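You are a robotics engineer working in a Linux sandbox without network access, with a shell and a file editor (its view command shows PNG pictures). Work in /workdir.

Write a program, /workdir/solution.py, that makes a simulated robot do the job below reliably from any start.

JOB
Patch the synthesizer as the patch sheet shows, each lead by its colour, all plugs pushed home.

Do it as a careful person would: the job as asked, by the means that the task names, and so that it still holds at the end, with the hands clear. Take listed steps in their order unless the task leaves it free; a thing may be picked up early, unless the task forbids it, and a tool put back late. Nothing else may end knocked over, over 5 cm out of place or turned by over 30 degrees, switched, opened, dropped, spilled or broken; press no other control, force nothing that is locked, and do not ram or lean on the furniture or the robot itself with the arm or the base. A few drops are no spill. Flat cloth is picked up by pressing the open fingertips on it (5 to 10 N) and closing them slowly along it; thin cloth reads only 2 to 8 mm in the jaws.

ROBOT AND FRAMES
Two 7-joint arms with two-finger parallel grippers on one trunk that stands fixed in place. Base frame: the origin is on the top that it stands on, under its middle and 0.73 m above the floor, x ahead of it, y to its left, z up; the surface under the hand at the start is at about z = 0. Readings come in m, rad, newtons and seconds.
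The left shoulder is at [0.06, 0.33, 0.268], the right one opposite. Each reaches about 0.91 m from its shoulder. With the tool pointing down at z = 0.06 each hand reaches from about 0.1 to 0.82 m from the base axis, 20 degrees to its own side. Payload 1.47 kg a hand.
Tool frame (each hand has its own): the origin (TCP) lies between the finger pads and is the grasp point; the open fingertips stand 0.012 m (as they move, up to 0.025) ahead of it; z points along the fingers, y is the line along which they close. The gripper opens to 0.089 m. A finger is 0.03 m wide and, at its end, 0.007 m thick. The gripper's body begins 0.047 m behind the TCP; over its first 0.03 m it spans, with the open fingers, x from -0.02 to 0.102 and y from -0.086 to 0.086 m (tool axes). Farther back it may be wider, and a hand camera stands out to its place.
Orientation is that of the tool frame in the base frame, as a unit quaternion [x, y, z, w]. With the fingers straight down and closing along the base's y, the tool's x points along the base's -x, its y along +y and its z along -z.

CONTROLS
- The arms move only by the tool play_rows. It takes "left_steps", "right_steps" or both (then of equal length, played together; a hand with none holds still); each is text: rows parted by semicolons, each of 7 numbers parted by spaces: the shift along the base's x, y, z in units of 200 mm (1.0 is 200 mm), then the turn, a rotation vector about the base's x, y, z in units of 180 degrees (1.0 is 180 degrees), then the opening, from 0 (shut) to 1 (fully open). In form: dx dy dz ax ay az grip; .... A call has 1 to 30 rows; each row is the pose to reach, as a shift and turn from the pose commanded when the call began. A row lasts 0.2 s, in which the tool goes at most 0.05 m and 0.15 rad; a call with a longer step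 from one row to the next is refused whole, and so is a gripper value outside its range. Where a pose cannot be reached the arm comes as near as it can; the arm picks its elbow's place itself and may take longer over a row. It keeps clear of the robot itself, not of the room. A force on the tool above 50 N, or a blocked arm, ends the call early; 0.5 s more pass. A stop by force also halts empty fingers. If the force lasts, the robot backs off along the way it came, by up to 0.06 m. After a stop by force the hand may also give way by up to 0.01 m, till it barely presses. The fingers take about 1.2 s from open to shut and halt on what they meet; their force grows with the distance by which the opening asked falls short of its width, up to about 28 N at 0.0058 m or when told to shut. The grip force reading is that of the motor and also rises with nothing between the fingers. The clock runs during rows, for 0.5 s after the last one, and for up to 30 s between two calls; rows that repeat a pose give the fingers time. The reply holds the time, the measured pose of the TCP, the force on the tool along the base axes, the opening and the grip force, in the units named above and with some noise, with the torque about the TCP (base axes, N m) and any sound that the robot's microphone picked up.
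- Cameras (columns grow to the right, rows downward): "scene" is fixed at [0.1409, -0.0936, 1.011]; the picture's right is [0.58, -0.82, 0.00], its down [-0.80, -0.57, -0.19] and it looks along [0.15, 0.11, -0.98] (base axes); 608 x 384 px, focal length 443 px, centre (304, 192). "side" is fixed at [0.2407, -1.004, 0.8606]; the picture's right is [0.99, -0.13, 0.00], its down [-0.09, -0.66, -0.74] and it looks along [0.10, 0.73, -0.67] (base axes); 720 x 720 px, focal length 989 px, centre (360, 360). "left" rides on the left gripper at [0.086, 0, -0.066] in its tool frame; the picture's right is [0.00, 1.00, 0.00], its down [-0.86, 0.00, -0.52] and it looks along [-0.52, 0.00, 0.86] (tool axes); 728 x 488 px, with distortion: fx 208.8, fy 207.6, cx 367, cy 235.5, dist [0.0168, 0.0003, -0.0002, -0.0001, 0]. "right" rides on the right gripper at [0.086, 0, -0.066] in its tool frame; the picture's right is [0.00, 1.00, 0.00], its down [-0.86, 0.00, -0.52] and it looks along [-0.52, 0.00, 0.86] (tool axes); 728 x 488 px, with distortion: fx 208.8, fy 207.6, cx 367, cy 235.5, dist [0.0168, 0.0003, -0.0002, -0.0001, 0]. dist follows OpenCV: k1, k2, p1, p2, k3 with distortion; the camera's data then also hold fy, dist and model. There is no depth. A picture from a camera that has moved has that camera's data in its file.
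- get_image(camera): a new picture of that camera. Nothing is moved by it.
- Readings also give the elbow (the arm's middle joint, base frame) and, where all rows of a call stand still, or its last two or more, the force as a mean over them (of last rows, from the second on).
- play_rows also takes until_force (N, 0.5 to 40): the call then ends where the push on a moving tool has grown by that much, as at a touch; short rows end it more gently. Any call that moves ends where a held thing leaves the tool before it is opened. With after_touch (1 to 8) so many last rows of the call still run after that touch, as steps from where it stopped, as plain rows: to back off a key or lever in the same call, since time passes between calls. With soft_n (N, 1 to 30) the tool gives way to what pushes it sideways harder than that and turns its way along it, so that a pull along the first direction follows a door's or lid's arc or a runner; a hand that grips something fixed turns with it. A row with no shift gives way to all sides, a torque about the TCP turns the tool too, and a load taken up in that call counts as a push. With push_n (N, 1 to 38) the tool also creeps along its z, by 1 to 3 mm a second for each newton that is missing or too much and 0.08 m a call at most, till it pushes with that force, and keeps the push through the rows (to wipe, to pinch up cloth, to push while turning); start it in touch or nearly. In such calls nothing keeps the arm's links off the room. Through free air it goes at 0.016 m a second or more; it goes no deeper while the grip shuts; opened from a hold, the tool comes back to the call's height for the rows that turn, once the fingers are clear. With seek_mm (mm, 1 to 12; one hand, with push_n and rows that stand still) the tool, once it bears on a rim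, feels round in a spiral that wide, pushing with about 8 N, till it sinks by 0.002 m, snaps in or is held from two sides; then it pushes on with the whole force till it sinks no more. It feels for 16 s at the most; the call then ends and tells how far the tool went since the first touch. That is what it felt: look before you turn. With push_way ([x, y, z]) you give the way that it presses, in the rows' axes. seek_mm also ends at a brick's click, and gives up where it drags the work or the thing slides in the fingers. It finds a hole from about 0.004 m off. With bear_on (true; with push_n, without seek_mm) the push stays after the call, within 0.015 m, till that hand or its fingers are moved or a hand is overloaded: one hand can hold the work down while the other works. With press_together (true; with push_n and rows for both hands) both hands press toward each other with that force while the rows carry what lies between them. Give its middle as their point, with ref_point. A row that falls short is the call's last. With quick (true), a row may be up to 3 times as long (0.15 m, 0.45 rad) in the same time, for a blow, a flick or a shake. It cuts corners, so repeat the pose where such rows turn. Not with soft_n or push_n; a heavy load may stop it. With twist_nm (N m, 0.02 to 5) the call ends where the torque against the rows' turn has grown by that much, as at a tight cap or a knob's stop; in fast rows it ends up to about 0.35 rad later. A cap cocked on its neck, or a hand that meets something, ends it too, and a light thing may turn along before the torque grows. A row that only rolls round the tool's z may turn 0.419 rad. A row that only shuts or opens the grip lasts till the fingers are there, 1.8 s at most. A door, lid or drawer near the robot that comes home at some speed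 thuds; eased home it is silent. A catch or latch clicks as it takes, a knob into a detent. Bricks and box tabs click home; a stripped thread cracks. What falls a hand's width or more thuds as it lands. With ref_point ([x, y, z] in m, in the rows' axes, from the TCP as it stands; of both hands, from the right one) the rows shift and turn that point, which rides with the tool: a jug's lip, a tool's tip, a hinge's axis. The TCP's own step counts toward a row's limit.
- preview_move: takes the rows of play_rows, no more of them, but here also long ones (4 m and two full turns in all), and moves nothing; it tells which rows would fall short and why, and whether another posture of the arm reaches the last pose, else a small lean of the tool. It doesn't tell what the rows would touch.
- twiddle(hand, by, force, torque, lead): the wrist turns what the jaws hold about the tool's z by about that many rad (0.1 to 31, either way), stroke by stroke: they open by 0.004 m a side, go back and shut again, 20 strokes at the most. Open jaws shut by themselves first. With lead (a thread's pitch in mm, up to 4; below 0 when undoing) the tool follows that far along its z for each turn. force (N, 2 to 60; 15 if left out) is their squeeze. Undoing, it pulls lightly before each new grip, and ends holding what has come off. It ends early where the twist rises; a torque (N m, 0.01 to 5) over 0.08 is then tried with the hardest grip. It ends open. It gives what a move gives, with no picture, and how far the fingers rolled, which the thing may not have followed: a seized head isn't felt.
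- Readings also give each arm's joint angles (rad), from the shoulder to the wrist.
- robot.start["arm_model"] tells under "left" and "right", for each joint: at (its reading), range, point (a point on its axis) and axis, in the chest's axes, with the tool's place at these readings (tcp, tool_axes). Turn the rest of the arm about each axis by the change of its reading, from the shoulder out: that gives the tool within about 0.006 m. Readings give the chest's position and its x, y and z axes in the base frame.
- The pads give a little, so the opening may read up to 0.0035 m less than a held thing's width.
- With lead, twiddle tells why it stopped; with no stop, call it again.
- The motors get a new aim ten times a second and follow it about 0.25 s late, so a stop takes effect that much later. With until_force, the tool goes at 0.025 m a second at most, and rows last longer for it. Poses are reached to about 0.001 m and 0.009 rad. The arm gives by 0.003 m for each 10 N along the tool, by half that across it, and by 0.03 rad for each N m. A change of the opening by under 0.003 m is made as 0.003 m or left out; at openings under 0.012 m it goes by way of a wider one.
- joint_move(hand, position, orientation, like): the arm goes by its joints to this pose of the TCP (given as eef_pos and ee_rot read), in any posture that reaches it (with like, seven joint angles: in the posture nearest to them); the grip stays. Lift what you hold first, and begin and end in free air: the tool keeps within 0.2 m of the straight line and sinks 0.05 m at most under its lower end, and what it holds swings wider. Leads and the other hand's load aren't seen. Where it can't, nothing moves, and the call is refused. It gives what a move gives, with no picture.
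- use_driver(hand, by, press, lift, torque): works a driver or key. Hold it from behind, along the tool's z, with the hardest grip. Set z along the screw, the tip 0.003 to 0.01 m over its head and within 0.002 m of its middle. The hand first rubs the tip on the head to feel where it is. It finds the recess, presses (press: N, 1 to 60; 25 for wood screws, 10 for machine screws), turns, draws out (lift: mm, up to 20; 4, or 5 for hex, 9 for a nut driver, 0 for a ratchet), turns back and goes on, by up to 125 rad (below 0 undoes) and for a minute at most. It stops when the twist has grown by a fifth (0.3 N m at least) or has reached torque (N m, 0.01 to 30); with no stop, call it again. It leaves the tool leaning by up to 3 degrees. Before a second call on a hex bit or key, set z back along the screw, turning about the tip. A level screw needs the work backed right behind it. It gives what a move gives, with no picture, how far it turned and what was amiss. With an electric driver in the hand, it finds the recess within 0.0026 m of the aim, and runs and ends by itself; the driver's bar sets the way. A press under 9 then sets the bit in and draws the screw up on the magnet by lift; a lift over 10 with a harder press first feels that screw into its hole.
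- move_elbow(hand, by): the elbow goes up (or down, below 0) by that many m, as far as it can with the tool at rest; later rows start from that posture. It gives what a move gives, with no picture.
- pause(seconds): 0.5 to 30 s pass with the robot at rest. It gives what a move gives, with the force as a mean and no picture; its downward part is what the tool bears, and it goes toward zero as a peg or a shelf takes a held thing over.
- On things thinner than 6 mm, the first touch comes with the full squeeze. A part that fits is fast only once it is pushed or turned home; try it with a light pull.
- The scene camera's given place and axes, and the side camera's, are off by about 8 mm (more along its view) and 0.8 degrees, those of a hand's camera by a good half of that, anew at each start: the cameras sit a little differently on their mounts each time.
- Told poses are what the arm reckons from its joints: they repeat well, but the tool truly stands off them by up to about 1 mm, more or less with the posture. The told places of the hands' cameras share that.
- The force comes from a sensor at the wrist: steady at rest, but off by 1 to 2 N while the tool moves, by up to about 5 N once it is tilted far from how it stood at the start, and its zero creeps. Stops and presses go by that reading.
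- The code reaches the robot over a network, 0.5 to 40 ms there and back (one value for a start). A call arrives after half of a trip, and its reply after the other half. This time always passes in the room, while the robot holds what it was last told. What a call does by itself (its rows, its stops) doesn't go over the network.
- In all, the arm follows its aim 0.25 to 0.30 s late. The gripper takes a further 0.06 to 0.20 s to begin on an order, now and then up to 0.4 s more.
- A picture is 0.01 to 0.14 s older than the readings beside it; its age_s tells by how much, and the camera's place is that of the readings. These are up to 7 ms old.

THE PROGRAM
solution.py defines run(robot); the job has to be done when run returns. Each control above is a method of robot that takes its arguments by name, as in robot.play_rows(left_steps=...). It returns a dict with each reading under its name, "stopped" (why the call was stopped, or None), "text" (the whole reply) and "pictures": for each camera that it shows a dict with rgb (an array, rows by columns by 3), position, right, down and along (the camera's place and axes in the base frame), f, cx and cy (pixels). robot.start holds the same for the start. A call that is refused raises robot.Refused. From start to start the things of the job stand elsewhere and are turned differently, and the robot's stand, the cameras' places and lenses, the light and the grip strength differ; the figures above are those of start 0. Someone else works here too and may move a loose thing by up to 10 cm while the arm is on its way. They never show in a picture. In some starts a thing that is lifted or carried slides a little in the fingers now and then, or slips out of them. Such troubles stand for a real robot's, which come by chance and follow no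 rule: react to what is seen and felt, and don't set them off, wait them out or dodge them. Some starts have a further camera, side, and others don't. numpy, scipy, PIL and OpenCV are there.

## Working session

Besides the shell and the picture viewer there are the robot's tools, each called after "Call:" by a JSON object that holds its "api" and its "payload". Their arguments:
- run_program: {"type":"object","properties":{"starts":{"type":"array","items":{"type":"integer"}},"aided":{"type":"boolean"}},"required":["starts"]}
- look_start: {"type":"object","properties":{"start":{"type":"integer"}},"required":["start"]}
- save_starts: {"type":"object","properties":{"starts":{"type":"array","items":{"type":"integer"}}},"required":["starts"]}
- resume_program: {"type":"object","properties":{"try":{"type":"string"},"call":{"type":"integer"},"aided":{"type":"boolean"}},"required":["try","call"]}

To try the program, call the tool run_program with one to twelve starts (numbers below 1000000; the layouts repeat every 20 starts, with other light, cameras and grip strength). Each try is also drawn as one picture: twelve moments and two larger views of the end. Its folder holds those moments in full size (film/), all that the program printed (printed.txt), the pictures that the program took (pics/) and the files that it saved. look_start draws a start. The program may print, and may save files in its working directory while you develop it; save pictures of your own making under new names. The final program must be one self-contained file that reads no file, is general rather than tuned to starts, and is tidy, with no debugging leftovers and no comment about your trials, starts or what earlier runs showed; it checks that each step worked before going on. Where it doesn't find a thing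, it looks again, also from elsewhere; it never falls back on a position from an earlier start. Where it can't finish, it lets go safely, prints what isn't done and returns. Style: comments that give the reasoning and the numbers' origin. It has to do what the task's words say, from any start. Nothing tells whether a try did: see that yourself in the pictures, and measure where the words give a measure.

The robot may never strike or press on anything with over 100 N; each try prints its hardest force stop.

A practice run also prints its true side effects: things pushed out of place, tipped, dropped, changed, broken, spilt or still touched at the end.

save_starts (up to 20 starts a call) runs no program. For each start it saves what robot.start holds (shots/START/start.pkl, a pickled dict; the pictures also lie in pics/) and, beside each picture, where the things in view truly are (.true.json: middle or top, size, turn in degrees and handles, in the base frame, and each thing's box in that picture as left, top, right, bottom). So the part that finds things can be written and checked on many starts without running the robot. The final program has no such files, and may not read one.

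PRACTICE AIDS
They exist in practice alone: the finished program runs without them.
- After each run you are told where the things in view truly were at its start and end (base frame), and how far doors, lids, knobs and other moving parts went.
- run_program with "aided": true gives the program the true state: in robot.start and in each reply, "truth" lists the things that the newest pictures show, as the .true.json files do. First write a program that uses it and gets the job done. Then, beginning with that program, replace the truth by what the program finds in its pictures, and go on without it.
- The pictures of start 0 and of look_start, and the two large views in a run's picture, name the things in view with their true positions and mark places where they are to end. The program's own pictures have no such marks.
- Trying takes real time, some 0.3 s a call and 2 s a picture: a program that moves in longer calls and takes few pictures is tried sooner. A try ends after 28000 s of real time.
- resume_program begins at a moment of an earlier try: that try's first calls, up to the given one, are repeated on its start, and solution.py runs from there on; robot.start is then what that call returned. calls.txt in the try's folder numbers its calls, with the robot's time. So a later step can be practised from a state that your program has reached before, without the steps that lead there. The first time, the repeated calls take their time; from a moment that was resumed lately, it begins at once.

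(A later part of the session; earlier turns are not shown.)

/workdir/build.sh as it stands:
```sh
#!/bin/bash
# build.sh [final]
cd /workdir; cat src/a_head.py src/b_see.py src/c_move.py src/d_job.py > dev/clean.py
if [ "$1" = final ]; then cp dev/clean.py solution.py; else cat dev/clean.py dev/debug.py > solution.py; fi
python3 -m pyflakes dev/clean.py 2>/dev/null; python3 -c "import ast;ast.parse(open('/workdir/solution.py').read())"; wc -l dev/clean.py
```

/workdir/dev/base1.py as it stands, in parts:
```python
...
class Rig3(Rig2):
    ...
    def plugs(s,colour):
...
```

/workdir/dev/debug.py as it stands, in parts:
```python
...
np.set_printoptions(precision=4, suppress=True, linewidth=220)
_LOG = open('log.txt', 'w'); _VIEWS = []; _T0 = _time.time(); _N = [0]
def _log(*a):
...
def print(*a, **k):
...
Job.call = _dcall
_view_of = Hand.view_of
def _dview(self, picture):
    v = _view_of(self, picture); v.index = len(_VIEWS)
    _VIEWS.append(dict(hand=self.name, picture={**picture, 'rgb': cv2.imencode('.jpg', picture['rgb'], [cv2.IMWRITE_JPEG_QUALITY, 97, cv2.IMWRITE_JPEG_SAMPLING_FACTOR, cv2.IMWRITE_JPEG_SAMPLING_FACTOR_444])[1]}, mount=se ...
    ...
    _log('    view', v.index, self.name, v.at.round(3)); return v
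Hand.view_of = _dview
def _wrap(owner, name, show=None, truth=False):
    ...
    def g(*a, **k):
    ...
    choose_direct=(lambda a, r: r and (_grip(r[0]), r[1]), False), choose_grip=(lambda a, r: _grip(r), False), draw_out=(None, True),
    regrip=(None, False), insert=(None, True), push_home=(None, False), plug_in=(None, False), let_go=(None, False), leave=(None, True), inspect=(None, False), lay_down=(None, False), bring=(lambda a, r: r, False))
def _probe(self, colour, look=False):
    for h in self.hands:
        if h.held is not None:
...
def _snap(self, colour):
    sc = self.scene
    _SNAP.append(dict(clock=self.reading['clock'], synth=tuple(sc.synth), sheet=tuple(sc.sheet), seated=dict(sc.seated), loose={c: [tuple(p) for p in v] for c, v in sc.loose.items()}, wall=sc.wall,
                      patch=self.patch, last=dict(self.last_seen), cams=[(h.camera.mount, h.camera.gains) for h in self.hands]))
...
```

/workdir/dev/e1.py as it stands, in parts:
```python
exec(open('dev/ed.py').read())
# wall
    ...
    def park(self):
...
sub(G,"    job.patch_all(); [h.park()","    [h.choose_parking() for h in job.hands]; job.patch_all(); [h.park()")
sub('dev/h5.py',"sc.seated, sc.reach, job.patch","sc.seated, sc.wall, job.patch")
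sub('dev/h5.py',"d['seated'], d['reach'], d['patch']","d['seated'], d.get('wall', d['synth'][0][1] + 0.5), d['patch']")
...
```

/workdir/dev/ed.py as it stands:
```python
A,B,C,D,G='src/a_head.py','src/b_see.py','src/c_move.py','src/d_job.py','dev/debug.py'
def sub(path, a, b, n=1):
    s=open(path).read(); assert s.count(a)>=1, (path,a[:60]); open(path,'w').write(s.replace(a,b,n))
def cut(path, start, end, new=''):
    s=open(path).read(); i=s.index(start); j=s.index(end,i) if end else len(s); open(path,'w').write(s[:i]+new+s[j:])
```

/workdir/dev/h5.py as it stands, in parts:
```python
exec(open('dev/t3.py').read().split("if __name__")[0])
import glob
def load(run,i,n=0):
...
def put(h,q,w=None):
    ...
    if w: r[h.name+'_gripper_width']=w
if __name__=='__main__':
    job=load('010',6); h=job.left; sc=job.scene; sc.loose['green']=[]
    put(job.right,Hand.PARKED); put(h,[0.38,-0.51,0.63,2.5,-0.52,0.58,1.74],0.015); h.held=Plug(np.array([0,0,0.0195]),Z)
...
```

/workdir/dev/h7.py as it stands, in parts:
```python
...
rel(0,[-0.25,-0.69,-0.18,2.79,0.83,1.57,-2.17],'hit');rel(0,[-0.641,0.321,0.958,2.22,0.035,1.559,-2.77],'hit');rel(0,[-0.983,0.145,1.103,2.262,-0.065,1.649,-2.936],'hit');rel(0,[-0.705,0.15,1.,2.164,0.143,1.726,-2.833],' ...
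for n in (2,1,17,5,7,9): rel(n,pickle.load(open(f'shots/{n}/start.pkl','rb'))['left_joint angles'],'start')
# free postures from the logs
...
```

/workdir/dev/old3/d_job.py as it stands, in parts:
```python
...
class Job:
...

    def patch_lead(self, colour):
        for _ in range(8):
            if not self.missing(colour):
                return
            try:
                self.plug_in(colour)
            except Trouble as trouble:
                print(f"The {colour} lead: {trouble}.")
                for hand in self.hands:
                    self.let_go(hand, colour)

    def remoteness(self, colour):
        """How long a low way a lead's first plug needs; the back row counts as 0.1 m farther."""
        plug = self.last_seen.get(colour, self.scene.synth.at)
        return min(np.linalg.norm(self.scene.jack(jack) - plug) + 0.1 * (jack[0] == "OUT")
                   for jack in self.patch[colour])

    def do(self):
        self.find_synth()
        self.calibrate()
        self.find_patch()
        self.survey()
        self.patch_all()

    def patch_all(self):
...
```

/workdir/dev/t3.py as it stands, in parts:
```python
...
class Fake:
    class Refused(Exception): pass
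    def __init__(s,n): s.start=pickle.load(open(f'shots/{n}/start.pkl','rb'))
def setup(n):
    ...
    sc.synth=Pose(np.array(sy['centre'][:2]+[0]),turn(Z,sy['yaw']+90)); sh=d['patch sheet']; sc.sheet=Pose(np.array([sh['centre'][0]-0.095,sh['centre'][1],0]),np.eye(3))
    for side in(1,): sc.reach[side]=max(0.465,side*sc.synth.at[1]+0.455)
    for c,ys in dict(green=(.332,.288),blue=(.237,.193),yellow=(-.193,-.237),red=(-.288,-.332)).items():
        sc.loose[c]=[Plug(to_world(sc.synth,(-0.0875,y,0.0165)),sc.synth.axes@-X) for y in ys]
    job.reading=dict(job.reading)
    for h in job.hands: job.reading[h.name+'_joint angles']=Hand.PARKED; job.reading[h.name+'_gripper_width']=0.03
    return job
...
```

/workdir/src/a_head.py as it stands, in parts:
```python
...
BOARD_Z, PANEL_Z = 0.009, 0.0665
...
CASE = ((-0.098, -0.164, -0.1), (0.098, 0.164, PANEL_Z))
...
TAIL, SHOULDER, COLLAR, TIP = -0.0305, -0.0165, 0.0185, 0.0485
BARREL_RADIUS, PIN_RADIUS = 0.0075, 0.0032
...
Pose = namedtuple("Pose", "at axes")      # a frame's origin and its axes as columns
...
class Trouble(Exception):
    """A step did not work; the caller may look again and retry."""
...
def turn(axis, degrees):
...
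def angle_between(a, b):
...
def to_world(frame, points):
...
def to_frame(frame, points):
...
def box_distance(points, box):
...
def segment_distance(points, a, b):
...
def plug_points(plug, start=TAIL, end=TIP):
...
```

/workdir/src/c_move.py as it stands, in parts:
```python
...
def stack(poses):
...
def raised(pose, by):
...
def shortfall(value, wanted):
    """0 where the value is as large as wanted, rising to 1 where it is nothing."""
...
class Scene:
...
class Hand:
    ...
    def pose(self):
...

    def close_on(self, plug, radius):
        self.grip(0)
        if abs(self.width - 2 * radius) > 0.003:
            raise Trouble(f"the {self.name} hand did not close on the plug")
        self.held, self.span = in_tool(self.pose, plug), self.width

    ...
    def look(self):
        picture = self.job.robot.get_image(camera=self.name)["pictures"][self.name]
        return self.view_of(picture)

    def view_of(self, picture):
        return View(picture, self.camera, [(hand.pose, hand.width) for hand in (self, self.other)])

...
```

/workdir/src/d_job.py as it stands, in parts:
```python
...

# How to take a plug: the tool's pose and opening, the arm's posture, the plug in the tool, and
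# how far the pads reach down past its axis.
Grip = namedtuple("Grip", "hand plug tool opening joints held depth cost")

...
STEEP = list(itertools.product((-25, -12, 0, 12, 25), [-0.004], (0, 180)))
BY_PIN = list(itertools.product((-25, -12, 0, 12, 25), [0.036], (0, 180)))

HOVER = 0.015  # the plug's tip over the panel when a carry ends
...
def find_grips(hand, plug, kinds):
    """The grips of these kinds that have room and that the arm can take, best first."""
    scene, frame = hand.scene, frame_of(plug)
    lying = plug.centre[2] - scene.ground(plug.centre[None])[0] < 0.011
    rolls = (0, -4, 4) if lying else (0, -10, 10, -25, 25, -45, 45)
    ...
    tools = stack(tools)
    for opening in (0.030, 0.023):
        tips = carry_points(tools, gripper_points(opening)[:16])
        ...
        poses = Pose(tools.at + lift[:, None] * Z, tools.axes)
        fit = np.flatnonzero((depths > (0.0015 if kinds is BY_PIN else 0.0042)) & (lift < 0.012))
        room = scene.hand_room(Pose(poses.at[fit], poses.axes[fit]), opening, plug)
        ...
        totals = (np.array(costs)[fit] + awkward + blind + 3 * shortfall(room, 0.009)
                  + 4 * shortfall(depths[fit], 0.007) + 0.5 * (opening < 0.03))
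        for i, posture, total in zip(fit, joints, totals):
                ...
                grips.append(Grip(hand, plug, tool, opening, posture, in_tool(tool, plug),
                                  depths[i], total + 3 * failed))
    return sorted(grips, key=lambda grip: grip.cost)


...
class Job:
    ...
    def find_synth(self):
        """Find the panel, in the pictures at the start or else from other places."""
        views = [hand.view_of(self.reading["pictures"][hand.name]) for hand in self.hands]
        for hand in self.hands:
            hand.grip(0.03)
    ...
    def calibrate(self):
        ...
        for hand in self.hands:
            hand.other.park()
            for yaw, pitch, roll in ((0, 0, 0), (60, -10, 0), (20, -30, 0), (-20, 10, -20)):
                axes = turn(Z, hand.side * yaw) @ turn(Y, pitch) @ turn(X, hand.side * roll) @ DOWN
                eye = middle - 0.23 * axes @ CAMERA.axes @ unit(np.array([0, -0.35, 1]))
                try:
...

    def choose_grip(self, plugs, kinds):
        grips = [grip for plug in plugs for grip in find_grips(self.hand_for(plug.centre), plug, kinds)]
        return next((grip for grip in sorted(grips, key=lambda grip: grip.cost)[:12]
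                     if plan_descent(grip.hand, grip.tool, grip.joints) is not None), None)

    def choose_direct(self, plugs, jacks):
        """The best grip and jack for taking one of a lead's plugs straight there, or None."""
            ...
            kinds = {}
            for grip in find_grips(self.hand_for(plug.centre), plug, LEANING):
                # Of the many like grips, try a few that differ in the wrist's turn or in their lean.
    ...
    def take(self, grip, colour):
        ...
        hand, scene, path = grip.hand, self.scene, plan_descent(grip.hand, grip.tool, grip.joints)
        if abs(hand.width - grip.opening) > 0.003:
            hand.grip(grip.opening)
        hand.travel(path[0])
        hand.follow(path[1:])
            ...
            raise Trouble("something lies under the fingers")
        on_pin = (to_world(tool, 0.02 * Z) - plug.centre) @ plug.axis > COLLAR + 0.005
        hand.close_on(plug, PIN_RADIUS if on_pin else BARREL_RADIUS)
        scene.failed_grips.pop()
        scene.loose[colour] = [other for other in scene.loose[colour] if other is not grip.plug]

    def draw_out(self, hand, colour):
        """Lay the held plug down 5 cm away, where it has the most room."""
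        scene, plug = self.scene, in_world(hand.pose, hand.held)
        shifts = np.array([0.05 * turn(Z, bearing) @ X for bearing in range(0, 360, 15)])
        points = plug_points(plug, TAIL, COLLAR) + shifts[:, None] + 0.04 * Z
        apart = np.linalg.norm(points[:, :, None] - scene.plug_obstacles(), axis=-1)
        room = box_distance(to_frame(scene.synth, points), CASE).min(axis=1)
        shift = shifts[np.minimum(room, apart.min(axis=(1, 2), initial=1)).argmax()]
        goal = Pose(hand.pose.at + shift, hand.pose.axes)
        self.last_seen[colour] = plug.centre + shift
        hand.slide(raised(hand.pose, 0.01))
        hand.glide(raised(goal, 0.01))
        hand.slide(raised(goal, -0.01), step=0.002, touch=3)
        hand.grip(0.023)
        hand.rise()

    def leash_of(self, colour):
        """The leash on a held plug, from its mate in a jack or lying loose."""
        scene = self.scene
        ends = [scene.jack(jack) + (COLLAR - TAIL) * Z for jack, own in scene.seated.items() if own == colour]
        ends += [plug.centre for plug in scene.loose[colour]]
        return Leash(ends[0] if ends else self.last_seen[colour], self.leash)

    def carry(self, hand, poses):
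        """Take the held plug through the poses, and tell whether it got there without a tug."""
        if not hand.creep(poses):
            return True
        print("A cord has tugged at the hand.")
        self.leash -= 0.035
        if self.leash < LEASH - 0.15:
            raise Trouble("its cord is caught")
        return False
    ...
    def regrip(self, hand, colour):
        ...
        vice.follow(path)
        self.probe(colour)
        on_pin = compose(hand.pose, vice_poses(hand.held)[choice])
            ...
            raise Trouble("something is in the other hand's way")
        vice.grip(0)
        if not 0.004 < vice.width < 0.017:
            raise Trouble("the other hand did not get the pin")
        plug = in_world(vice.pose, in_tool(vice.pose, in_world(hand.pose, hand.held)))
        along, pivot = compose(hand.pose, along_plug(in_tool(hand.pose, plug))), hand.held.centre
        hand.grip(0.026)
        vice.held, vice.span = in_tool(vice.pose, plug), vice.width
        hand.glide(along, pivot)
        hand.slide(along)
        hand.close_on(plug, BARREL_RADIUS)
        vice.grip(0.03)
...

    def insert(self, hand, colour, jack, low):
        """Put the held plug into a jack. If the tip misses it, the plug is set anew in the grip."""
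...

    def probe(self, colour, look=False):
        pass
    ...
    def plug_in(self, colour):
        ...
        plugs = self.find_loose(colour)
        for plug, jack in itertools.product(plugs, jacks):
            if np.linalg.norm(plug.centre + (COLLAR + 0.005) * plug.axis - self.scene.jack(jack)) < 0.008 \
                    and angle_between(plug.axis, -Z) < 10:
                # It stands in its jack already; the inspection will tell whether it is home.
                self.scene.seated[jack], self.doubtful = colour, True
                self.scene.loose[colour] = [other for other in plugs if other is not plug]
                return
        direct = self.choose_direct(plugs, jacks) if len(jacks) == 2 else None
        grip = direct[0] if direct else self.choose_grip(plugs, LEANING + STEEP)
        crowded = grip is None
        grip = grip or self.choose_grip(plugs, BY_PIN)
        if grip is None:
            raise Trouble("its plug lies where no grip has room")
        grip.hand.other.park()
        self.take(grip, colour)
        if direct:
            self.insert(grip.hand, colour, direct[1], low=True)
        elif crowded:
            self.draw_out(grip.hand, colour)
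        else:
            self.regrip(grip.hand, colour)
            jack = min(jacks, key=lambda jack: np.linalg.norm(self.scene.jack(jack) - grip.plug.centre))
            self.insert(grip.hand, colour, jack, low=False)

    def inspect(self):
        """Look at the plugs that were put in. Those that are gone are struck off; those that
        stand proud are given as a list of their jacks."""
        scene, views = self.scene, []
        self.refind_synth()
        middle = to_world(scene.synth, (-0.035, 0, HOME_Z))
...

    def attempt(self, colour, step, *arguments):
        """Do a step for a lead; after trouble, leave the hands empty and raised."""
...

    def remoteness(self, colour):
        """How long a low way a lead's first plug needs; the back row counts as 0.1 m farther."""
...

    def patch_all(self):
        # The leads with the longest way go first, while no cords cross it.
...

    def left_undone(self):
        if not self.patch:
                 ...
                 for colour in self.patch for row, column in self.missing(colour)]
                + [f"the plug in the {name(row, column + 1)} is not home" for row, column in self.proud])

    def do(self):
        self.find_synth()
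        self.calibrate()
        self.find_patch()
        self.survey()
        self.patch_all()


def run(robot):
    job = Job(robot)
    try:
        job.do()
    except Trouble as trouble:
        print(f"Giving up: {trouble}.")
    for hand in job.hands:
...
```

```bash
cd /workdir && python3 - <<'E'
exec(open('dev/ed.py').read())
sub('dev/t3.py',"    for side in(1,): sc.reach[side]=max(0.465,side*sc.synth.at[1]+0.455)\n","    sc.wall=sc.synth.at[1]+0.5\n    for h in job.hands: h.choose_parking()\n")
sub('dev/t3.py',"job.reading[h.name+'_joint angles']=Hand.PARKED;","job.reading[h.name+'_joint angles']=h.parked;")
E
cat > dev/h8.py <<'E'
exec(open('dev/h5.py').read().split("if __name__=='__main__':\n    job=load")[0])
def gs(g): return g and 'y%.3f open %.3f cost %.2f ax %s q %s'%(g.plug.centre[1],g.opening,g.cost,g.held.axis.round(2),g.joints.round(2))
for n in map(int,sys.argv[1:]):
    job=setup(n); sc=job.scene
    st=pickle.load(open(f'shots/{n}/start.pkl','rb'))
    for h in job.hands: put(h,h.parked,0.03)
    print('start',n,sc.synth.at,'parked',job.left.parked.round(2),job.left.margins(job.left.parked[None]).round(1),'startq',job.left.margins(np.array(st['left_joint angles'])[None]).round(1)[0,0])
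    job.patch=dict(blue=[('OUT',0),('IN',2)],yellow=[('OUT',1),('IN',5)],red=[('OUT',3),('IN',0)],green=[('OUT',5),('IN',3)])
    for c in ('red','green','blue','yellow'):
        t=time.time(); r=job.choose_direct(sc.loose[c],job.patch[c]); print(c,'%.1fs'%(time.time()-t),r and (gs(r[0]),r[1]))
        if r is None: print('   steep',gs(job.choose_grip(sc.loose[c],LEANING+STEEP)))
        for j in job.patch[c]: sc.seated[j]=c
        sc.loose[c]=[]
E
python3 dev/h8.py 2 0 12 5; python3 - <<'E'
import json
for n in range(20):
    T=json.load(open(f'/workdir/shots/{n}/pics/000_scene.true.json'))['things']; sy=[t for t in T if t['name']=='desktop synthesizer'][0]
    print(n,[round(a,3) for a in sy['centre'][:2]],round(sy['yaw']+90,1),end='; ')
E
```

```text
start 2 [ 0.368 -0.081  0.   ] parked [-0.42 -0.48  0.3   1.94  0.3   0.73 -2.51] [[0.7 8.5 2.8 6.4 8.9 3.1 1.6]] startq -0.9
red 3.8s ('y-0.369 open 0.030 cost 0.83 ax [0.57 0.   0.82] q [ 0.51  0.52 -0.6   2.24  0.14  1.43  2.87]', ('OUT', 3))
green 1.5s None
   steep y0.207 open 0.030 cost 0.80 ax [-0.98 -0.    0.21] q [-0.39 -0.24  0.9   2.82  0.44  0.71  0.11]
blue 5.5s ('y0.156 open 0.030 cost 1.31 ax [0.57 0.   0.82] q [ 0.39  0.5  -0.    2.12  0.32  1.45 -2.95]', ('IN', 2))
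yellow 4.8s ('y-0.318 open 0.030 cost 1.41 ax [ 0.5  -0.    0.87] q [-0.64  0.61  0.6   2.18 -0.15  1.51 -2.84]', ('IN', 5))
start 0 [ 0.37  -0.023  0.   ] parked [-0.   -0.45 -0.    1.95  0.    0.7  -2.3 ] [[ 2.7  8.5  4.   6.4 10.1  4.3  1.7]] startq 0.1
red 1.0s ('y-0.311 open 0.030 cost 1.09 ax [0.5  0.   0.87] q [-0.55  0.62  0.6   2.16 -0.2   1.53 -2.86]', ('OUT', 3))
green 2.0s ('y0.265 open 0.030 cost 1.66 ax [0.71 0.   0.71] q [-0.11  0.3   0.3   2.37  0.02  1.27 -2.91]', ('IN', 3))
blue 5.0s ('y0.214 open 0.030 cost 0.84 ax [0.64 0.   0.77] q [-0.08  0.39  0.3   2.3   0.19  1.3  -2.88]', ('IN', 2))
yellow 4.1s ('y-0.260 open 0.030 cost 0.82 ax [0.57 0.   0.82] q [-0.44  0.54  0.6   2.22 -0.09  1.42 -2.83]', ('IN', 5))
start 12 [0.369 0.077 0.   ] parked [-0.   -0.45 -0.    1.95  0.    0.7  -2.3 ] [[ 6.5  8.5  4.   6.4 10.1  4.3  1.7]] startq 2.0
red 0.6s ('y-0.211 open 0.030 cost 0.80 ax [0.57 0.   0.82] q [-0.32  0.56  0.6   2.19 -0.01  1.41 -2.78]', ('OUT', 3))
green 10.4s ('y0.365 open 0.030 cost 0.89 ax [ 0.64 -0.    0.77] q [ 0.58  0.42 -0.6   2.33  0.06  1.33  2.87]', ('IN', 3))
blue 3.8s ('y0.314 open 0.030 cost 1.41 ax [0.5  0.   0.87] q [-0.63  0.61  0.6   2.18 -0.14  1.51 -2.83]', ('IN', 2))
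yellow 3.3s ('y-0.160 open 0.030 cost 0.73 ax [0.57 0.   0.82] q [ 0.09  0.52  0.3   2.13  0.19  1.41 -2.85]', ('IN', 5))
start 5 [0.319 0.027 0.   ] parked [ 0.   -0.45 -0.    1.95  0.    0.7  -2.3 ] [[ 4.5  8.5  4.   6.4 10.1  4.3  1.7]] startq 0.6
red 1.0s ('y-0.261 open 0.030 cost 0.85 ax [0.57 0.   0.82] q [-0.44  0.41  0.6   2.42 -0.03  1.33 -2.88]', ('OUT', 3))
green 1.5s ('y0.315 open 0.030 cost 1.84 ax [0.64 0.   0.77] q [-0.61  0.29  0.6   2.51 -0.07  1.28 -2.88]', ('IN', 3))
blue 14.2s ('y0.264 open 0.030 cost 1.11 ax [0.5  0.   0.87] q [-0.45  0.51  0.6   2.35 -0.07  1.41 -2.85]', ('IN', 2))
yellow 4.5s ('y-0.210 open 0.030 cost 0.82 ax [0.57 0.   0.82] q [-0.31  0.44  0.6   2.38  0.06  1.32 -2.82]', ('IN', 5))
0 [0.37, -0.023] 0.0; 1 [0.369, 0.027] 0.0; 2 [0.368, -0.081] 0.0; 3 [0.37, 0.034] 0.0; 4 [0.371, 0.014] 0.0; 5 [0.319, 0.027] 0.0; 6 [0.366, -0.012] 0.0; 7 [0.353, -0.005] 3.0; 8 [0.37, -0.023] 0.0; 9 [0.314, 0.006] 1.0; 10 [0.32, -0.023] 0.0; 11 [0.369, 0.027] 0.0; 12 [0.369, 0.077] 0.0; 13 [0.37, -0.023] 0.0; 14 [0.369, 0.027] 0.0; 15 [0.369, 0.077] 0.0; 16 [0.37, -0.023] 0.0; 17 [0.37, -0.023] 0.0; 18 [0.369, -0.023] 0.0; 19 [0.369, -0.023] 0.0; 
```

```bash
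cd /workdir && cat > dev/e2.py <<'E'
exec(open('dev/ed.py').read())
sub(D,'''    def choose_grip(self, plugs, kinds):
        grips = [grip for plug in plugs for grip in find_grips(self.hand_for(plug.centre), plug, kinds)]
''','''    def choose_grip(self, hand, plugs, kinds):
        grips = [grip for plug in plugs for grip in find_grips(hand, plug, kinds)]
''')
sub(D,"def choose_direct(self, plugs, jacks):","def choose_direct(self, hand, plugs, jacks):")
sub(D,"for grip in find_grips(self.hand_for(plug.centre), plug, LEANING):","for grip in find_grips(hand, plug, LEANING):")
E
python3 dev/e2.py; ./build.sh; cat > dev/h8.py <<'E'
exec(open('dev/h5.py').read().split("if __name__=='__main__':\n    job=load")[0])
def gs(g): return g and 'y%.3f open %.3f cost %.2f ax %s q %s'%(g.plug.centre[1],g.opening,g.cost,g.held.axis.round(2),g.joints.round(2))
for n in map(int,sys.argv[1:]):
    job=setup(n); sc=job.scene
    for h in job.hands: put(h,h.parked,0.03)
    job.patch=dict(blue=[('OUT',0),('IN',2)],yellow=[('OUT',1),('IN',5)],red=[('OUT',3),('IN',0)],green=[('OUT',5),('IN',3)])
    for c in ('red','green','blue','yellow'):
        for h in job.hands:
            t=time.time(); r=job.choose_direct(h,sc.loose[c],job.patch[c]); print(n,c,h.name,'%.1fs'%(time.time()-t),r and (gs(r[0]),r[1]))
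            if r is None: print('   steep',gs(job.choose_grip(h,sc.loose[c],LEANING+STEEP)))
        for j in job.patch[c]: sc.seated[j]=c
        sc.loose[c]=[]
E
python3 dev/h8.py 2
```

```text
1877 dev/clean.py
2 red left 0.2s None
   steep y-0.369 open 0.030 cost 1.38 ax [ 0.91 -0.   -0.42] q [ 0.99  1.27  0.9   0.92 -1.36  1.29 -1.45]
2 red right 4.2s ('y-0.369 open 0.030 cost 0.83 ax [0.57 0.   0.82] q [ 0.51  0.52 -0.6   2.24  0.14  1.43  2.87]', ('OUT', 3))
2 green left 1.6s None
   steep y0.207 open 0.030 cost 0.80 ax [-0.98 -0.    0.21] q [-0.39 -0.24  0.9   2.82  0.44  0.71  0.11]
2 green right 2.6s ('y0.207 open 0.030 cost 0.69 ax [ 0.64 -0.    0.77] q [ 0.89  1.01 -0.    1.19  0.72  1.51 -2.38]', ('IN', 3))
2 blue left 5.7s ('y0.156 open 0.030 cost 1.31 ax [0.57 0.   0.82] q [ 0.39  0.5  -0.    2.12  0.32  1.45 -2.95]', ('IN', 2))
2 blue right 3.2s ('y0.156 open 0.030 cost 0.64 ax [0.57 0.   0.82] q [ 0.83  1.02 -0.    1.21  0.65  1.66 -2.51]', ('OUT', 0))
2 yellow left 0.1s None
   steep y-0.318 open 0.030 cost 1.01 ax [ 0.91  0.   -0.42] q [ 0.99  1.02  0.6   1.24 -1.07  1.14 -1.27]
2 yellow right 5.2s ('y-0.318 open 0.030 cost 1.41 ax [ 0.5  -0.    0.87] q [-0.64  0.61  0.6   2.18 -0.15  1.51 -2.84]', ('IN', 5))
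```

```bash
cd /workdir && cat > dev/e3.py <<'E'
exec(open('dev/ed.py').read())
sub(D,'''BY_PIN = list(itertools.product((-25, -12, 0, 12, 25), [0.036], (0, 180)))
''','''BY_BARREL = LEANING + STEEP
# A plug that is hemmed in is first drawn out by its pin, or else by the sleeve on its cord.
BY_PIN = [(lean, 0.036, flip) for lean, _, flip in STEEP]
BY_SLEEVE = [(lean, -0.036, flip) for lean, _, flip in STEEP]
''')
sub(D,'''# How to take a plug: the tool's pose and opening, the arm's posture, the plug in the tool, and
# how far the pads reach down past its axis.
Grip = namedtuple("Grip", "hand plug tool opening joints held depth cost")''','''# How to take a plug: the tool's pose and opening, the arm's posture, the plug in the tool, how
# far the pads reach down past its axis, and whether they take it by one of its thin ends.
Grip = namedtuple("Grip", "hand plug tool opening joints held depth thin cost")''')
sub(D,'''    scene, frame = hand.scene, frame_of(plug)
''','''    scene, frame, thin = hand.scene, frame_of(plug), kinds in (BY_PIN, BY_SLEEVE)
''')
sub(D,"    for opening in (0.030, 0.023):","    for narrowness, opening in enumerate((0.023, 0.014) if thin else (0.030, 0.023, 0.020)):")
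sub(D,"(0.0015 if kinds is BY_PIN else 0.0042)","(0.0015 if thin else 0.0042)")
sub(D,"0.5 * (opening < 0.03))","0.5 * narrowness ** 2)")
sub(D,"depths[i], total + 3 * failed))","depths[i], thin, total + 3 * failed))")
sub(D,'''        on_pin = (to_world(tool, 0.02 * Z) - plug.centre) @ plug.axis > COLLAR + 0.005
        hand.close_on(plug, PIN_RADIUS if on_pin else BARREL_RADIUS)
''','''        hand.close_on(plug, grip.thin)
''')
sub(D,"hand.close_on(plug, BARREL_RADIUS)","hand.close_on(plug)")
sub(C,'''    def close_on(self, plug, radius):
        self.grip(0)
        if abs(self.width - 2 * radius) > 0.003:
''','''    def close_on(self, plug, thin=False):
        """Grip a plug by its 15 mm barrel, or by its pin or sleeve, which are about 6 mm thin."""
        self.grip(0)
        if not (0.003 if thin else 0.012) < self.width < 0.018:
''')
sub(D,'''        vice.grip(0)
        if not 0.004 < vice.width < 0.017:
            raise Trouble("the other hand did not get the pin")
        plug = in_world(vice.pose, in_tool(vice.pose, in_world(hand.pose, hand.held)))
''','''        vice.close_on(in_world(hand.pose, hand.held), thin=True)
        plug = in_world(vice.pose, vice.held)
''')
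sub(D,'''        vice.held, vice.span = in_tool(vice.pose, plug), vice.width
''','')
cut(D,"    def draw_out(","    def leash_of(",'''    def draw_out(self, hand, colour):
        """Lay the held plug down near by, where it has room all round."""
        scene, start, leash = self.scene, hand.pose, self.leash_of(colour)
        plug = in_world(start, hand.held)
        if scene.ground(plug.centre[None])[0] > BOARD_Z:
            self.let_go(hand, colour)
            return
        shifts = np.array([length * turn(Z, bearing) @ X for length in (0.05, 0.08, 0.11)
                           for bearing in range(0, 360, 15)])
        points = (plug_points(plug) + shifts[:, None]) * (1, 1, 0)
        apart = np.linalg.norm(points[:, :, None] - scene.plug_obstacles() * (1, 1, 0), axis=-1)
        room = box_distance(to_frame(scene.synth, points), CASE).min(axis=1)
        stretch = np.linalg.norm(plug.centre + shifts - leash.at, axis=1) - (leash.length - 0.03)
        costs = (3 * shortfall(room, 0.06) + 3 * shortfall(apart.min(axis=(1, 2), initial=1), 0.04)
                 + 5 * np.linalg.norm(shifts, axis=1) + 30 * np.maximum(stretch, 0)
                 + (np.ptp(scene.ground(points), axis=1) > 0))
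        for shift in shifts[np.argsort(costs)]:
            marks = [start, raised(start, 0.022), Pose(start.at + shift + 0.022 * Z, start.axes)]
            poses = through(marks)
            if (scene.hand_room(stack(poses), hand.opening).min() > 0.002
                    and np.isfinite(hand.route(poses, hand.joints)[1])):
                self.last_seen[colour] = plug.centre + shift
                self.carry(hand, poses)
                break
        hand.slide(raised(hand.pose, -0.035), step=0.003, touch=3)
        hand.grip(0.02)
        hand.rise()

''')
cut(D,"    def insert(","    def probe(",'''    def tip_offset(self, hand, jack):
        """From a jack's mouth to where the held plug's tip should be."""
        plug = in_world(hand.pose, hand.held)
        return plug.centre + TIP * plug.axis - self.scene.jack(jack)

    def find_hole(self, hand, jack, yaw):
        """Feel for a jack with the plug's tip, and tell whether it went in.

        The plug may have tilted between the pads, which the hand's camera cannot see. So the tip
        is tried at places along that line, in small spirals, as a wide one would twist it more.
        """
        place, line = self.scene.jack(jack), turn(Z, yaw) @ X
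        for offset in (0, 0.004, -0.004, 0.008, -0.008):
            hand.slide(upright(hand.held, place + offset * line + 0.004 * Z, yaw),
                       step=0.004, touch=4)
            hand.press(9, 5, seek_mm=2.5)
            self.probe()
            hand.check(touch=True)
            off = self.tip_offset(hand, jack)
            if off[2] < -0.006:  # the tip goes in freely by 8 mm; beside a ring it sinks by 3
                if abs(off @ line) > 0.002:
                    # With its tip held, the plug turns upright as the hand goes back over it.
                    hand.hop(raised(hand.pose, 0.001), hand.joints)
                    hand.slide(Pose(hand.pose.at - (off @ line) * line, hand.pose.axes),
                               step=0.002, touch=7)
                return True
            hand.hop(raised(hand.pose, 0.005 - off[2]), hand.joints)
        return False

    def insert(self, hand, colour, jack, low):
        """Put the held plug into a jack. If the tip misses it, the plug is set anew in the grip."""
        yaw = self.bring(hand, colour, jack, low)
        if not self.find_hole(hand, jack, yaw):
            print(f"The {colour} plug did not find its jack.")
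            self.regrip(hand, colour)
            yaw = self.bring(hand, colour, jack, low=False)
            if not self.find_hole(hand, jack, yaw):
                raise Trouble(f"the {colour} plug does not find its jack")
        snapped = hand.press(22, 5, seek_mm=2.5)
        self.probe(True)
        hand.check(touch=True)
        off = self.tip_offset(hand, jack)
        if not snapped and (off[2] > -0.012 or np.linalg.norm(off[:2]) > 0.006):
            hand.hop(raised(hand.pose, 0.005), hand.joints)
            raise Trouble(f"the {colour} plug does not go in")
        self.scene.seated[jack] = colour
        hand.grip(0.026)
        if not snapped:
            self.push_home(hand, jack, yaw)
        self.leave(hand, colour)

''')
sub(D,"def probe(self, colour, look=False):","def probe(self, look=False):")
sub(D,"self.probe(colour)","self.probe()")
sub(G,"def _probe(self, colour, look=False):\n","def _probe(self, look=False):\n    colour = _COL[0]\n")
sub(G,"    sc = self.scene\n    _SNAP.append","    sc = self.scene; _COL[0] = colour\n    _SNAP.append")
sub(G,"_N = [0]","_N = [0]; _COL = [None]")
cut(D,"        for plug, jack in itertools.product(plugs, jacks):\n            if np.linalg.norm(plug.centre + (COLLAR","    def inspect(",'''        for plug, jack in itertools.product(plugs, jacks):
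            miss = segment_distance(self.scene.jack(jack), *plug_points(plug, COLLAR, TIP)[[0, -1]])
            if miss < 0.004 and angle_between(plug.axis, -Z) < 10:
                # It stands in its jack already; the inspection will tell whether it is home.
                self.scene.seated[jack], self.doubtful = colour, True
                self.scene.loose[colour] = [other for other in plugs if other is not plug]
                return
        hands = sorted(self.hands, key=lambda hand: -hand.side * plugs[0].centre[1])
        for hand in hands if len(jacks) == 2 else ():
            direct = self.choose_direct(hand, plugs, jacks)
            if direct:
                self.take(direct[0], colour)
                self.insert(hand, colour, direct[1], low=True)
                return
        for kinds, hand in itertools.product((BY_BARREL, BY_PIN, BY_SLEEVE), hands):
            grip = self.choose_grip(hand, plugs, kinds)
            if grip:
                break
        else:
            raise Trouble(f"the {colour} plug lies where no grip has room")
        self.take(grip, colour)
        if grip.thin:
            self.draw_out(hand, colour)
            return
        self.regrip(hand, colour)
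        jack = min(jacks, key=lambda jack: np.linalg.norm(self.scene.jack(jack) - grip.plug.centre))
        self.insert(hand, colour, jack, low=False)

''')
sub(D,'''        if abs(hand.width - grip.opening) > 0.003:
            hand.grip(grip.opening)
''','''        hand.other.park()
        if abs(hand.width - grip.opening) > 0.002:
            hand.grip(grip.opening)
''')
cut(D,"    def attempt(","    def remoteness(",'''    def attempt(self, step, *arguments, colour=None):
        """Do a step. After trouble, leave the hands empty and raised, and tell what it was."""
        try:
            step(*arguments)
            return None
        except Trouble as trouble:
            print(f"Trouble: {trouble}.")
            for hand in self.hands:
                try:
                    self.let_go(hand, colour)
                except Trouble as further:
                    print(f"Letting go: {further}.")
            return str(trouble)

    def persist(self, step):
        """Try a step up to three times, and tell whether it worked."""
        return any(self.attempt(step) is None for _ in range(3))

''')
cut(D,"    def patch_all(","    def left_undone(",'''    def patch_lead(self, colour):
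        """Work at a lead until both plugs are in, or until the same trouble has come thrice."""
        troubles = []
        while self.missing(colour) and len(troubles) < 10:
            trouble = self.attempt(self.plug_in, colour, colour=colour)
            troubles.append(trouble)
            if self.doubtful:
                self.persist(self.inspect)
            if trouble and troubles.count(trouble) == 3:
                return

    def patch_all(self):
        # The leads with the longest way go first, while no cords cross it.
        colours = sorted(self.patch, key=self.remoteness, reverse=True)
        for _ in range(4):
            for colour in colours:
                self.patch_lead(colour)
            for jack in self.proud:
                self.attempt(self.finish_push, jack)
            self.persist(self.inspect)
            if not self.left_undone():
                return

''')
cut(D,"    def do(self):",None,'''    def do(self):
        if all(self.persist(step) for step in (self.find_synth, self.calibrate, self.find_patch)):
            self.attempt(self.survey)  # each plug is looked for again before it is taken
            self.patch_all()
        for hand in self.hands:
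            self.attempt(hand.park)


def run(robot):
    job = Job(robot)
    job.do()
    undone = job.left_undone()
    print("Not done: " + "; ".join(undone) + "." if undone else "All four leads are patched.")
''')
sub(D,'raise Trouble("its cord is caught")','raise Trouble("the cord is caught")')
sub(G,"regrip=(None, False),","find_hole=(lambda a, r: r, False), regrip=(None, False),")
E
python3 dev/e3.py && ./build.sh
```

```text
1928 dev/clean.py
```

```bash
cd /workdir && cat > dev/e4.py <<'E'
exec(open('dev/ed.py').read())
sub(D,'''        """Find the panel, in the pictures at the start or else from other places."""
        views = [hand.view_of(self.reading["pictures"][hand.name]) for hand in self.hands]
''','''        """Find the panel, from where the hands are or else from other places."""
        views = [hand.look() for hand in self.hands]
''')
sub(C,'''        return self.view_of(picture)

    def view_of(self, picture):
''','')
sub(G,'''_view_of = Hand.view_of
def _dview(self, picture):
    v = _view_of(self, picture); v.index = len(_VIEWS)''','''_look = Hand.look
def _dview(self):
    v = _look(self); v.index = len(_VIEWS); picture = v.picture''')
sub(G,"Hand.view_of = _dview","Hand.look = _dview")
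sub(D,'''            for hand in self.hands:
                try:
                    self.let_go''','''            for hand in sorted(self.hands, key=lambda hand: hand.held is not None):
                try:
                    self.let_go''')
sub(D,'''            self.persist(self.inspect)
            if not self.left_undone():''','''            self.doubtful = not self.persist(self.inspect)
            if not self.left_undone():''')
sub(D,'''for row, column in self.proud])''','''for row, column in self.proud]
                + ["the plugs could not be checked"] * self.doubtful)''')
E
python3 dev/e4.py && ./build.sh
```

```text
1926 dev/clean.py
```

Call:
{"api": "run_program", "payload": {"starts": [1,2], "aided": true}}

```text
start 1: the program ran to its end; ended at 1432 s after 856 calls; force stops 0; side effects: none; picture: runs/017_start1/film.png
truly, at the start (base frame, m): yellow synthesizer lead middle [0.414, -0.188, 0.013]; yellow synthesizer plug middle [0.274, -0.166, 0.017], turned -90.0 degrees; yellow synthesizer plug middle [0.274, -0.21, 0.017], turned -90.0 degrees; green synthesizer lead middle [0.414, 0.337, 0.013]; green synthesizer plug middle [0.273, 0.359, 0.017], turned -90.0 degrees; green synthesizer plug middle [0.273, 0.315, 0.017], turned -90.0 degrees; red synthesizer lead middle [0.414, -0.283, 0.013]; red synthesizer plug middle [0.274, -0.261, 0.017], turned -90.0 degrees; red synthesizer plug middle [0.274, -0.305, 0.017], turned -90.0 degrees; blue synthesizer lead middle [0.414, 0.242, 0.013]; blue synthesizer plug middle [0.273, 0.264, 0.017], turned -90.0 degrees; blue synthesizer plug middle [0.273, 0.22, 0.017], turned -90.0 degrees; desktop synthesizer middle [0.369, 0.027, 0.045], turned -90.0 degrees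; synthesizer kit board middle [0.369, 0.027, 0.005], turned -90.0 degrees; patch sheet middle [0.644, 0.012, 0.133], turned -90.0 degrees
truly, at the end (base frame, m): yellow synthesizer lead middle [0.392, 0.005, 0.124]; yellow synthesizer plug middle [0.31, -0.098, 0.076], turned -140.0 degrees; yellow synthesizer plug middle [0.365, 0.102, 0.076], turned 27.0 degrees; green synthesizer lead middle [0.293, -0.073, 0.097]; green synthesizer plug middle [0.365, -0.098, 0.076], turned -165.0 degrees; green synthesizer plug middle [0.31, 0.002, 0.076], turned -109.0 degrees; red synthesizer lead middle [0.377, 0.109, 0.116]; red synthesizer plug middle [0.365, 0.002, 0.076], turned -82.0 degrees; red synthesizer plug middle [0.31, 0.152, 0.076], turned 19.0 degrees; blue synthesizer lead middle [0.4, 0.075, 0.118]; blue synthesizer plug middle [0.31, 0.052, 0.076], turned -86.0 degrees; blue synthesizer plug middle [0.365, 0.152, 0.076], turned -17.0 degrees
Trouble: the plug slipped out of the grip.
Trouble: the yellow plug does not go in.
A cord has tugged at the hand.
Trouble: the yellow plug does not go in.
A cord has tugged at the hand.
All four leads are patched.

start 2: the program ran to its end; ended at 1774 s after 1027 calls; force stops 0; side effects: none; picture: runs/017_start2/film.png
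truly, at the start (base frame, m): yellow synthesizer lead middle [0.414, -0.296, 0.013]; yellow synthesizer plug middle [0.273, -0.274, 0.017], turned -90.0 degrees; yellow synthesizer plug middle [0.274, -0.318, 0.017], turned -90.0 degrees; green synthesizer lead middle [0.41, 0.229, 0.013]; green synthesizer plug middle [0.269, 0.251, 0.017], turned -90.0 degrees; green synthesizer plug middle [0.27, 0.207, 0.017], turned -90.0 degrees; red synthesizer lead middle [0.415, -0.39, 0.013]; red synthesizer plug middle [0.274, -0.369, 0.017], turned -90.0 degrees; red synthesizer plug middle [0.274, -0.413, 0.017], turned -90.0 degrees; blue synthesizer lead middle [0.411, 0.135, 0.013]; blue synthesizer plug middle [0.27, 0.156, 0.017], turned -90.0 degrees; blue synthesizer plug middle [0.27, 0.112, 0.017], turned -90.0 degrees; desktop synthesizer middle [0.368, -0.081, 0.045], turned -90.0 degrees; synthesizer kit board middle [0.368, -0.081, 0.005], turned -90.0 degrees; patch sheet middle [0.649, -0.054, 0.133], turned -90.0 degrees
truly, at the end (base frame, m): yellow synthesizer lead middle [0.386, -0.106, 0.131]; yellow synthesizer plug middle [0.363, -0.006, 0.076], turned -133.0 degrees; yellow synthesizer plug middle [0.309, -0.206, 0.076], turned -141.0 degrees; green synthesizer lead middle [0.305, -0.133, 0.172]; green synthesizer plug middle [0.364, -0.206, 0.076], turned 2.0 degrees; green synthesizer plug middle [0.309, -0.106, 0.076], turned 114.0 degrees; red synthesizer lead middle [0.316, -0.075, 0.139]; red synthesizer plug middle [0.364, -0.106, 0.076], turned 111.0 degrees; red synthesizer plug middle [0.307, 0.044, 0.076], turned -154.0 degrees; blue synthesizer lead middle [0.401, -0.012, 0.125]; blue synthesizer plug middle [0.308, -0.056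, 0.076], turned -90.0 degrees; blue synthesizer plug middle [0.362, 0.044, 0.076], turned 51.0 degrees
A cord has tugged at the hand.
A cord has tugged at the hand.
A cord has tugged at the hand.
A cord has tugged at the hand.
A cord has tugged at the hand.
Trouble: the cord is caught.
Laying the green plug down: the left arm finds no way for the plug.
Trouble: the left arm was stopped: stopped in row 13 (left hand): the arm was blocked (forearm on something outside); the commanded pose is now the measured one.
Letting go: the left arm was stopped: stopped in row 3 (left hand): the arm was blocked (forearm on something outside); the commanded pose is now the measured one.
Trouble: the left arm was stopped: stopped in row 11 (left hand): the arm was blocked (forearm on something outside); the commanded pose is now the measured one.
Trouble: the left arm has no clear way.
Trouble: the left arm has no clear way.
Trouble: the left arm has no clear way.
A cord has caught on the right hand.
A cord has caught on the right hand.
A cord has caught on the right hand.
Trouble: the left arm has no clear way.
Trouble: the left arm has no clear way.
Trouble: the left arm was stopped: stopped in row 7 (left hand): the arm was blocked (forearm on something outside); the commanded pose is now the measured one.
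Trouble: the left arm was stopped: stopped (left hand): the arm was blocked (forearm on something outside); the commanded pose is now the measured one.
All four leads are patched.
```

```bash
cd /workdir; ./sm 017 110
```

```text
== runs/017_start1
| SYNTH MOVED 2 [-0.0001 -0.0038  0.    ] -0.0013714084959076062 | SYNTH MOVED 3 [-0.0013  0.0047  0.    ] -0.0030182360546528644 | SYNTH MOVED 4 [ 0.0034 -0.0028  0.    ] 0.0032033076896449512 | SYNTH MOVED 5 [-0.0082 -0.0015  0.    ] 0.00023806679990122338 | SYNTH MOVED 6 [0.002  0.0032 0.    ] 0.0004150207140685455 | SYNTH MOVED 8 [-0.0023 -0.0044  0.    ] -0.00768621753091622 
0@80 | t141 [right[-0.0004, 0.0001, -0.0072]' | t156 [right[-0.0005, 0.0003, -0.0142]', 'heard: snap' 
1@167 | t302 [right[-0.0007, 0.0001, -0.007]' | t309 [right[0.0003, -0.001, -0.0113]', 'heard: snap' 
2@324 | synth 35 None | t410 [left[-0.0006, -0.0004, -0.0075]' | t420 [left[0.0001, -0.0006, -0.0138]', 'heard: snap' 
3@437 | t571 [left[-0.0006, 0.001, -0.0069]' | push_home ('OUT', 5) | t597 ['heard: snap'] 
4@611 | synth 51 None | t683 [left[-0.0005, -0.0002, -0.0068]' | t694 [left[-0.0007, -0.0005, -0.0159]', 'heard: snap' 
5@711 | t847 [left[-0.0006, 0.0013, -0.0071]' | t855 [left[-0.0009, 0.0006, -0.0119]', 'heard: snap' 
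6@869 | t920 ['stopped in row 4 (right hand): the held thing left the tool; the commanded pose is now the measure | Trouble: the plug slipped out of the grip. 
7@932 | synth 72 None | t992 [right[-0.0003, 0.0002, -0.007]' | t1004 [right[0.0, 0.0012, -0.0125]' | Trouble: the yellow plug does not go in. | A cord has tugged at the hand. 
8@1062 | t1122 [right[-0.0002, 0.0003, -0.0062]' | t1128 [right[0.0002, 0.0019, -0.0117]' | Trouble: the yellow plug does not go in. | A cord has tugged at the hand. 
9@1181 | synth 86 None | t1232 [right[-0.0003, 0.0, -0.0062]' | t1238 [right[-0.0005, 0.001, -0.0145]', 'heard: snap' 
10@1252 | t1375 [right[-0.0001, 0.0, -0.0102]' | t1383 [right[-0.0016, -0.0009, -0.0073]' | push_home ('OUT', 1) | t1392 ['heard: snap'] | All four leads are patched. | END 
== runs/017_start2
| SYNTH MOVED 3 [-0.0014 -0.0026  0.    ] 0.003708082809591363 | SYNTH MOVED 4 [0.0004 0.0028 0.    ] 0.003732764267905636 | SYNTH MOVED 5 [ 0.0027 -0.002   0.    ] -0.009637149446655977 | SYNTH MOVED 6 [-0.0056 -0.0013  0.    ] 0.005004623572980002 | SYNTH MOVED 7 [0.0032 0.0049 0.    ] -0.0018439488932685657 | SYNTH MOVED 8 [-0.0036 -0.0008  0.    ] 0.005791188670655078 | SYNTH MOVED 9 [-0.0001 -0.0077  0.    ] -0.011221992333940119 
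0@98 | synth 20 None | t160 [right[0.0005, -0.0007, -0.0069]' | push_home ('OUT', 3) | t188 ['heard: snap'] 
1@198 | synth 28 None | t332 [right[-0.001, -0.0029, -0.0067]' | t372 [right[-0.0019, 0.007, -0.0106]' | t376 [right[0.0001, 0.0008, -0.0129]', 'heard: snap' 
2@391 | A cord has tugged at the hand. | A cord has tugged at the hand. | A cord has tugged at the hand. | A cord has tugged at the hand. | A cord has tugged at the hand. | Trouble: the cord is caught. | Laying the green plug down: the left arm finds no way for the plug. 
3@486 | synth 41 None | t557 [left[-0.0013, 0.001, -0.0073]' | t566 [left[-0.0011, 0.0006, -0.0129]', 'heard: snap' | t581 ['the left forearm leant on something, up to 58 N', 'hardest press of base, trunk or arm so far: 58  | Trouble: the left arm was stopped: stopped in row 13 (left hand): the arm was blocked (forearm on someth | t583 ['the left forearm leant on something, up to 58 N', 'hardest press of base, trunk or arm so far: 58  | Letting go: the left arm was stopped: stopped in row 3 (left hand): the arm was blocked (forearm on some 
4@582 | t650 ['the left forearm leant on something, up to 58 N', 'hardest press of base, trunk or arm so far: 58  | Trouble: the left arm was stopped: stopped in row 11 (left hand): the arm was blocked (forearm on someth 
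5@711 | t869 [right[0.0003, -0.0005, -0.0056]', 'hardest press of base, trunk or arm so far: 58 N', 'stops so far | t877 [right[0.0002, -0.0007, -0.0127]', 'heard: snap', 'hardest press of base, trunk or arm so far: 58 N' 
6@891 | Trouble: the left arm has no clear way. 
7@911 | Trouble: the left arm has no clear way. 
8@935 | Trouble: the left arm has no clear way. 
9@957 | t1030 [right[-0.0006, 0.0001, -0.0072]', 'hardest press of base, trunk or arm so far: 58 N', 'stops so fa | t1037 [right[0.0005, 0.0003, -0.0133]', 'heard: snap', 'hardest press of base, trunk or arm so far: 58 N' 
10@1052 | draw_out yellow 
11@1122 | t1258 [right[0.0001, 0.0005, -0.0061]', 'hardest press of base, trunk or arm so far: 58 N', 'stops so far | push_home ('OUT', 1) | t1285 ['heard: snap', 'hardest press of base, trunk or arm so far: 58 N', 'stops so far: 3'] | A cord has caught on the right hand. | A cord has caught on the right hand. | A cord has caught on the right hand. 
12@1333 | Trouble: the left arm has no clear way. 
13@1362 | Trouble: the left arm has no clear way. 
14@1394 | t1474 [left[-0.0014, -0.0004, -0.0073]', 'hardest press of base, trunk or arm so far: 58 N', 'stops so fa | t1484 [left[-0.0001, -0.0003, -0.0133]', 'heard: snap', 'hardest press of base, trunk or arm so far: 58 N | t1498 ['the left forearm leant on something, up to 57 N', 'hardest press of base, trunk or arm so far: 58 | Trouble: the left arm was stopped: stopped in row 7 (left hand): the arm was blocked (forearm on somethi 
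15@1501 | t1503 ['the left forearm leant on something, up to 35 N', 'hardest press of base, trunk or arm so far: 58 | Trouble: the left arm was stopped: stopped (left hand): the arm was blocked (forearm on something outsid 
16@1502 | draw_out blue 
17@1566 | t1702 [left[0.0005, -0.0004, -0.0065]', 'hardest press of base, trunk or arm so far: 58 N', 'stops so far | push_home ('OUT', 0) | t1729 ['heard: snap', 'hardest press of base, trunk or arm so far: 58 N', 'stops so far: 5'] | All four leads are patched. | END 
```

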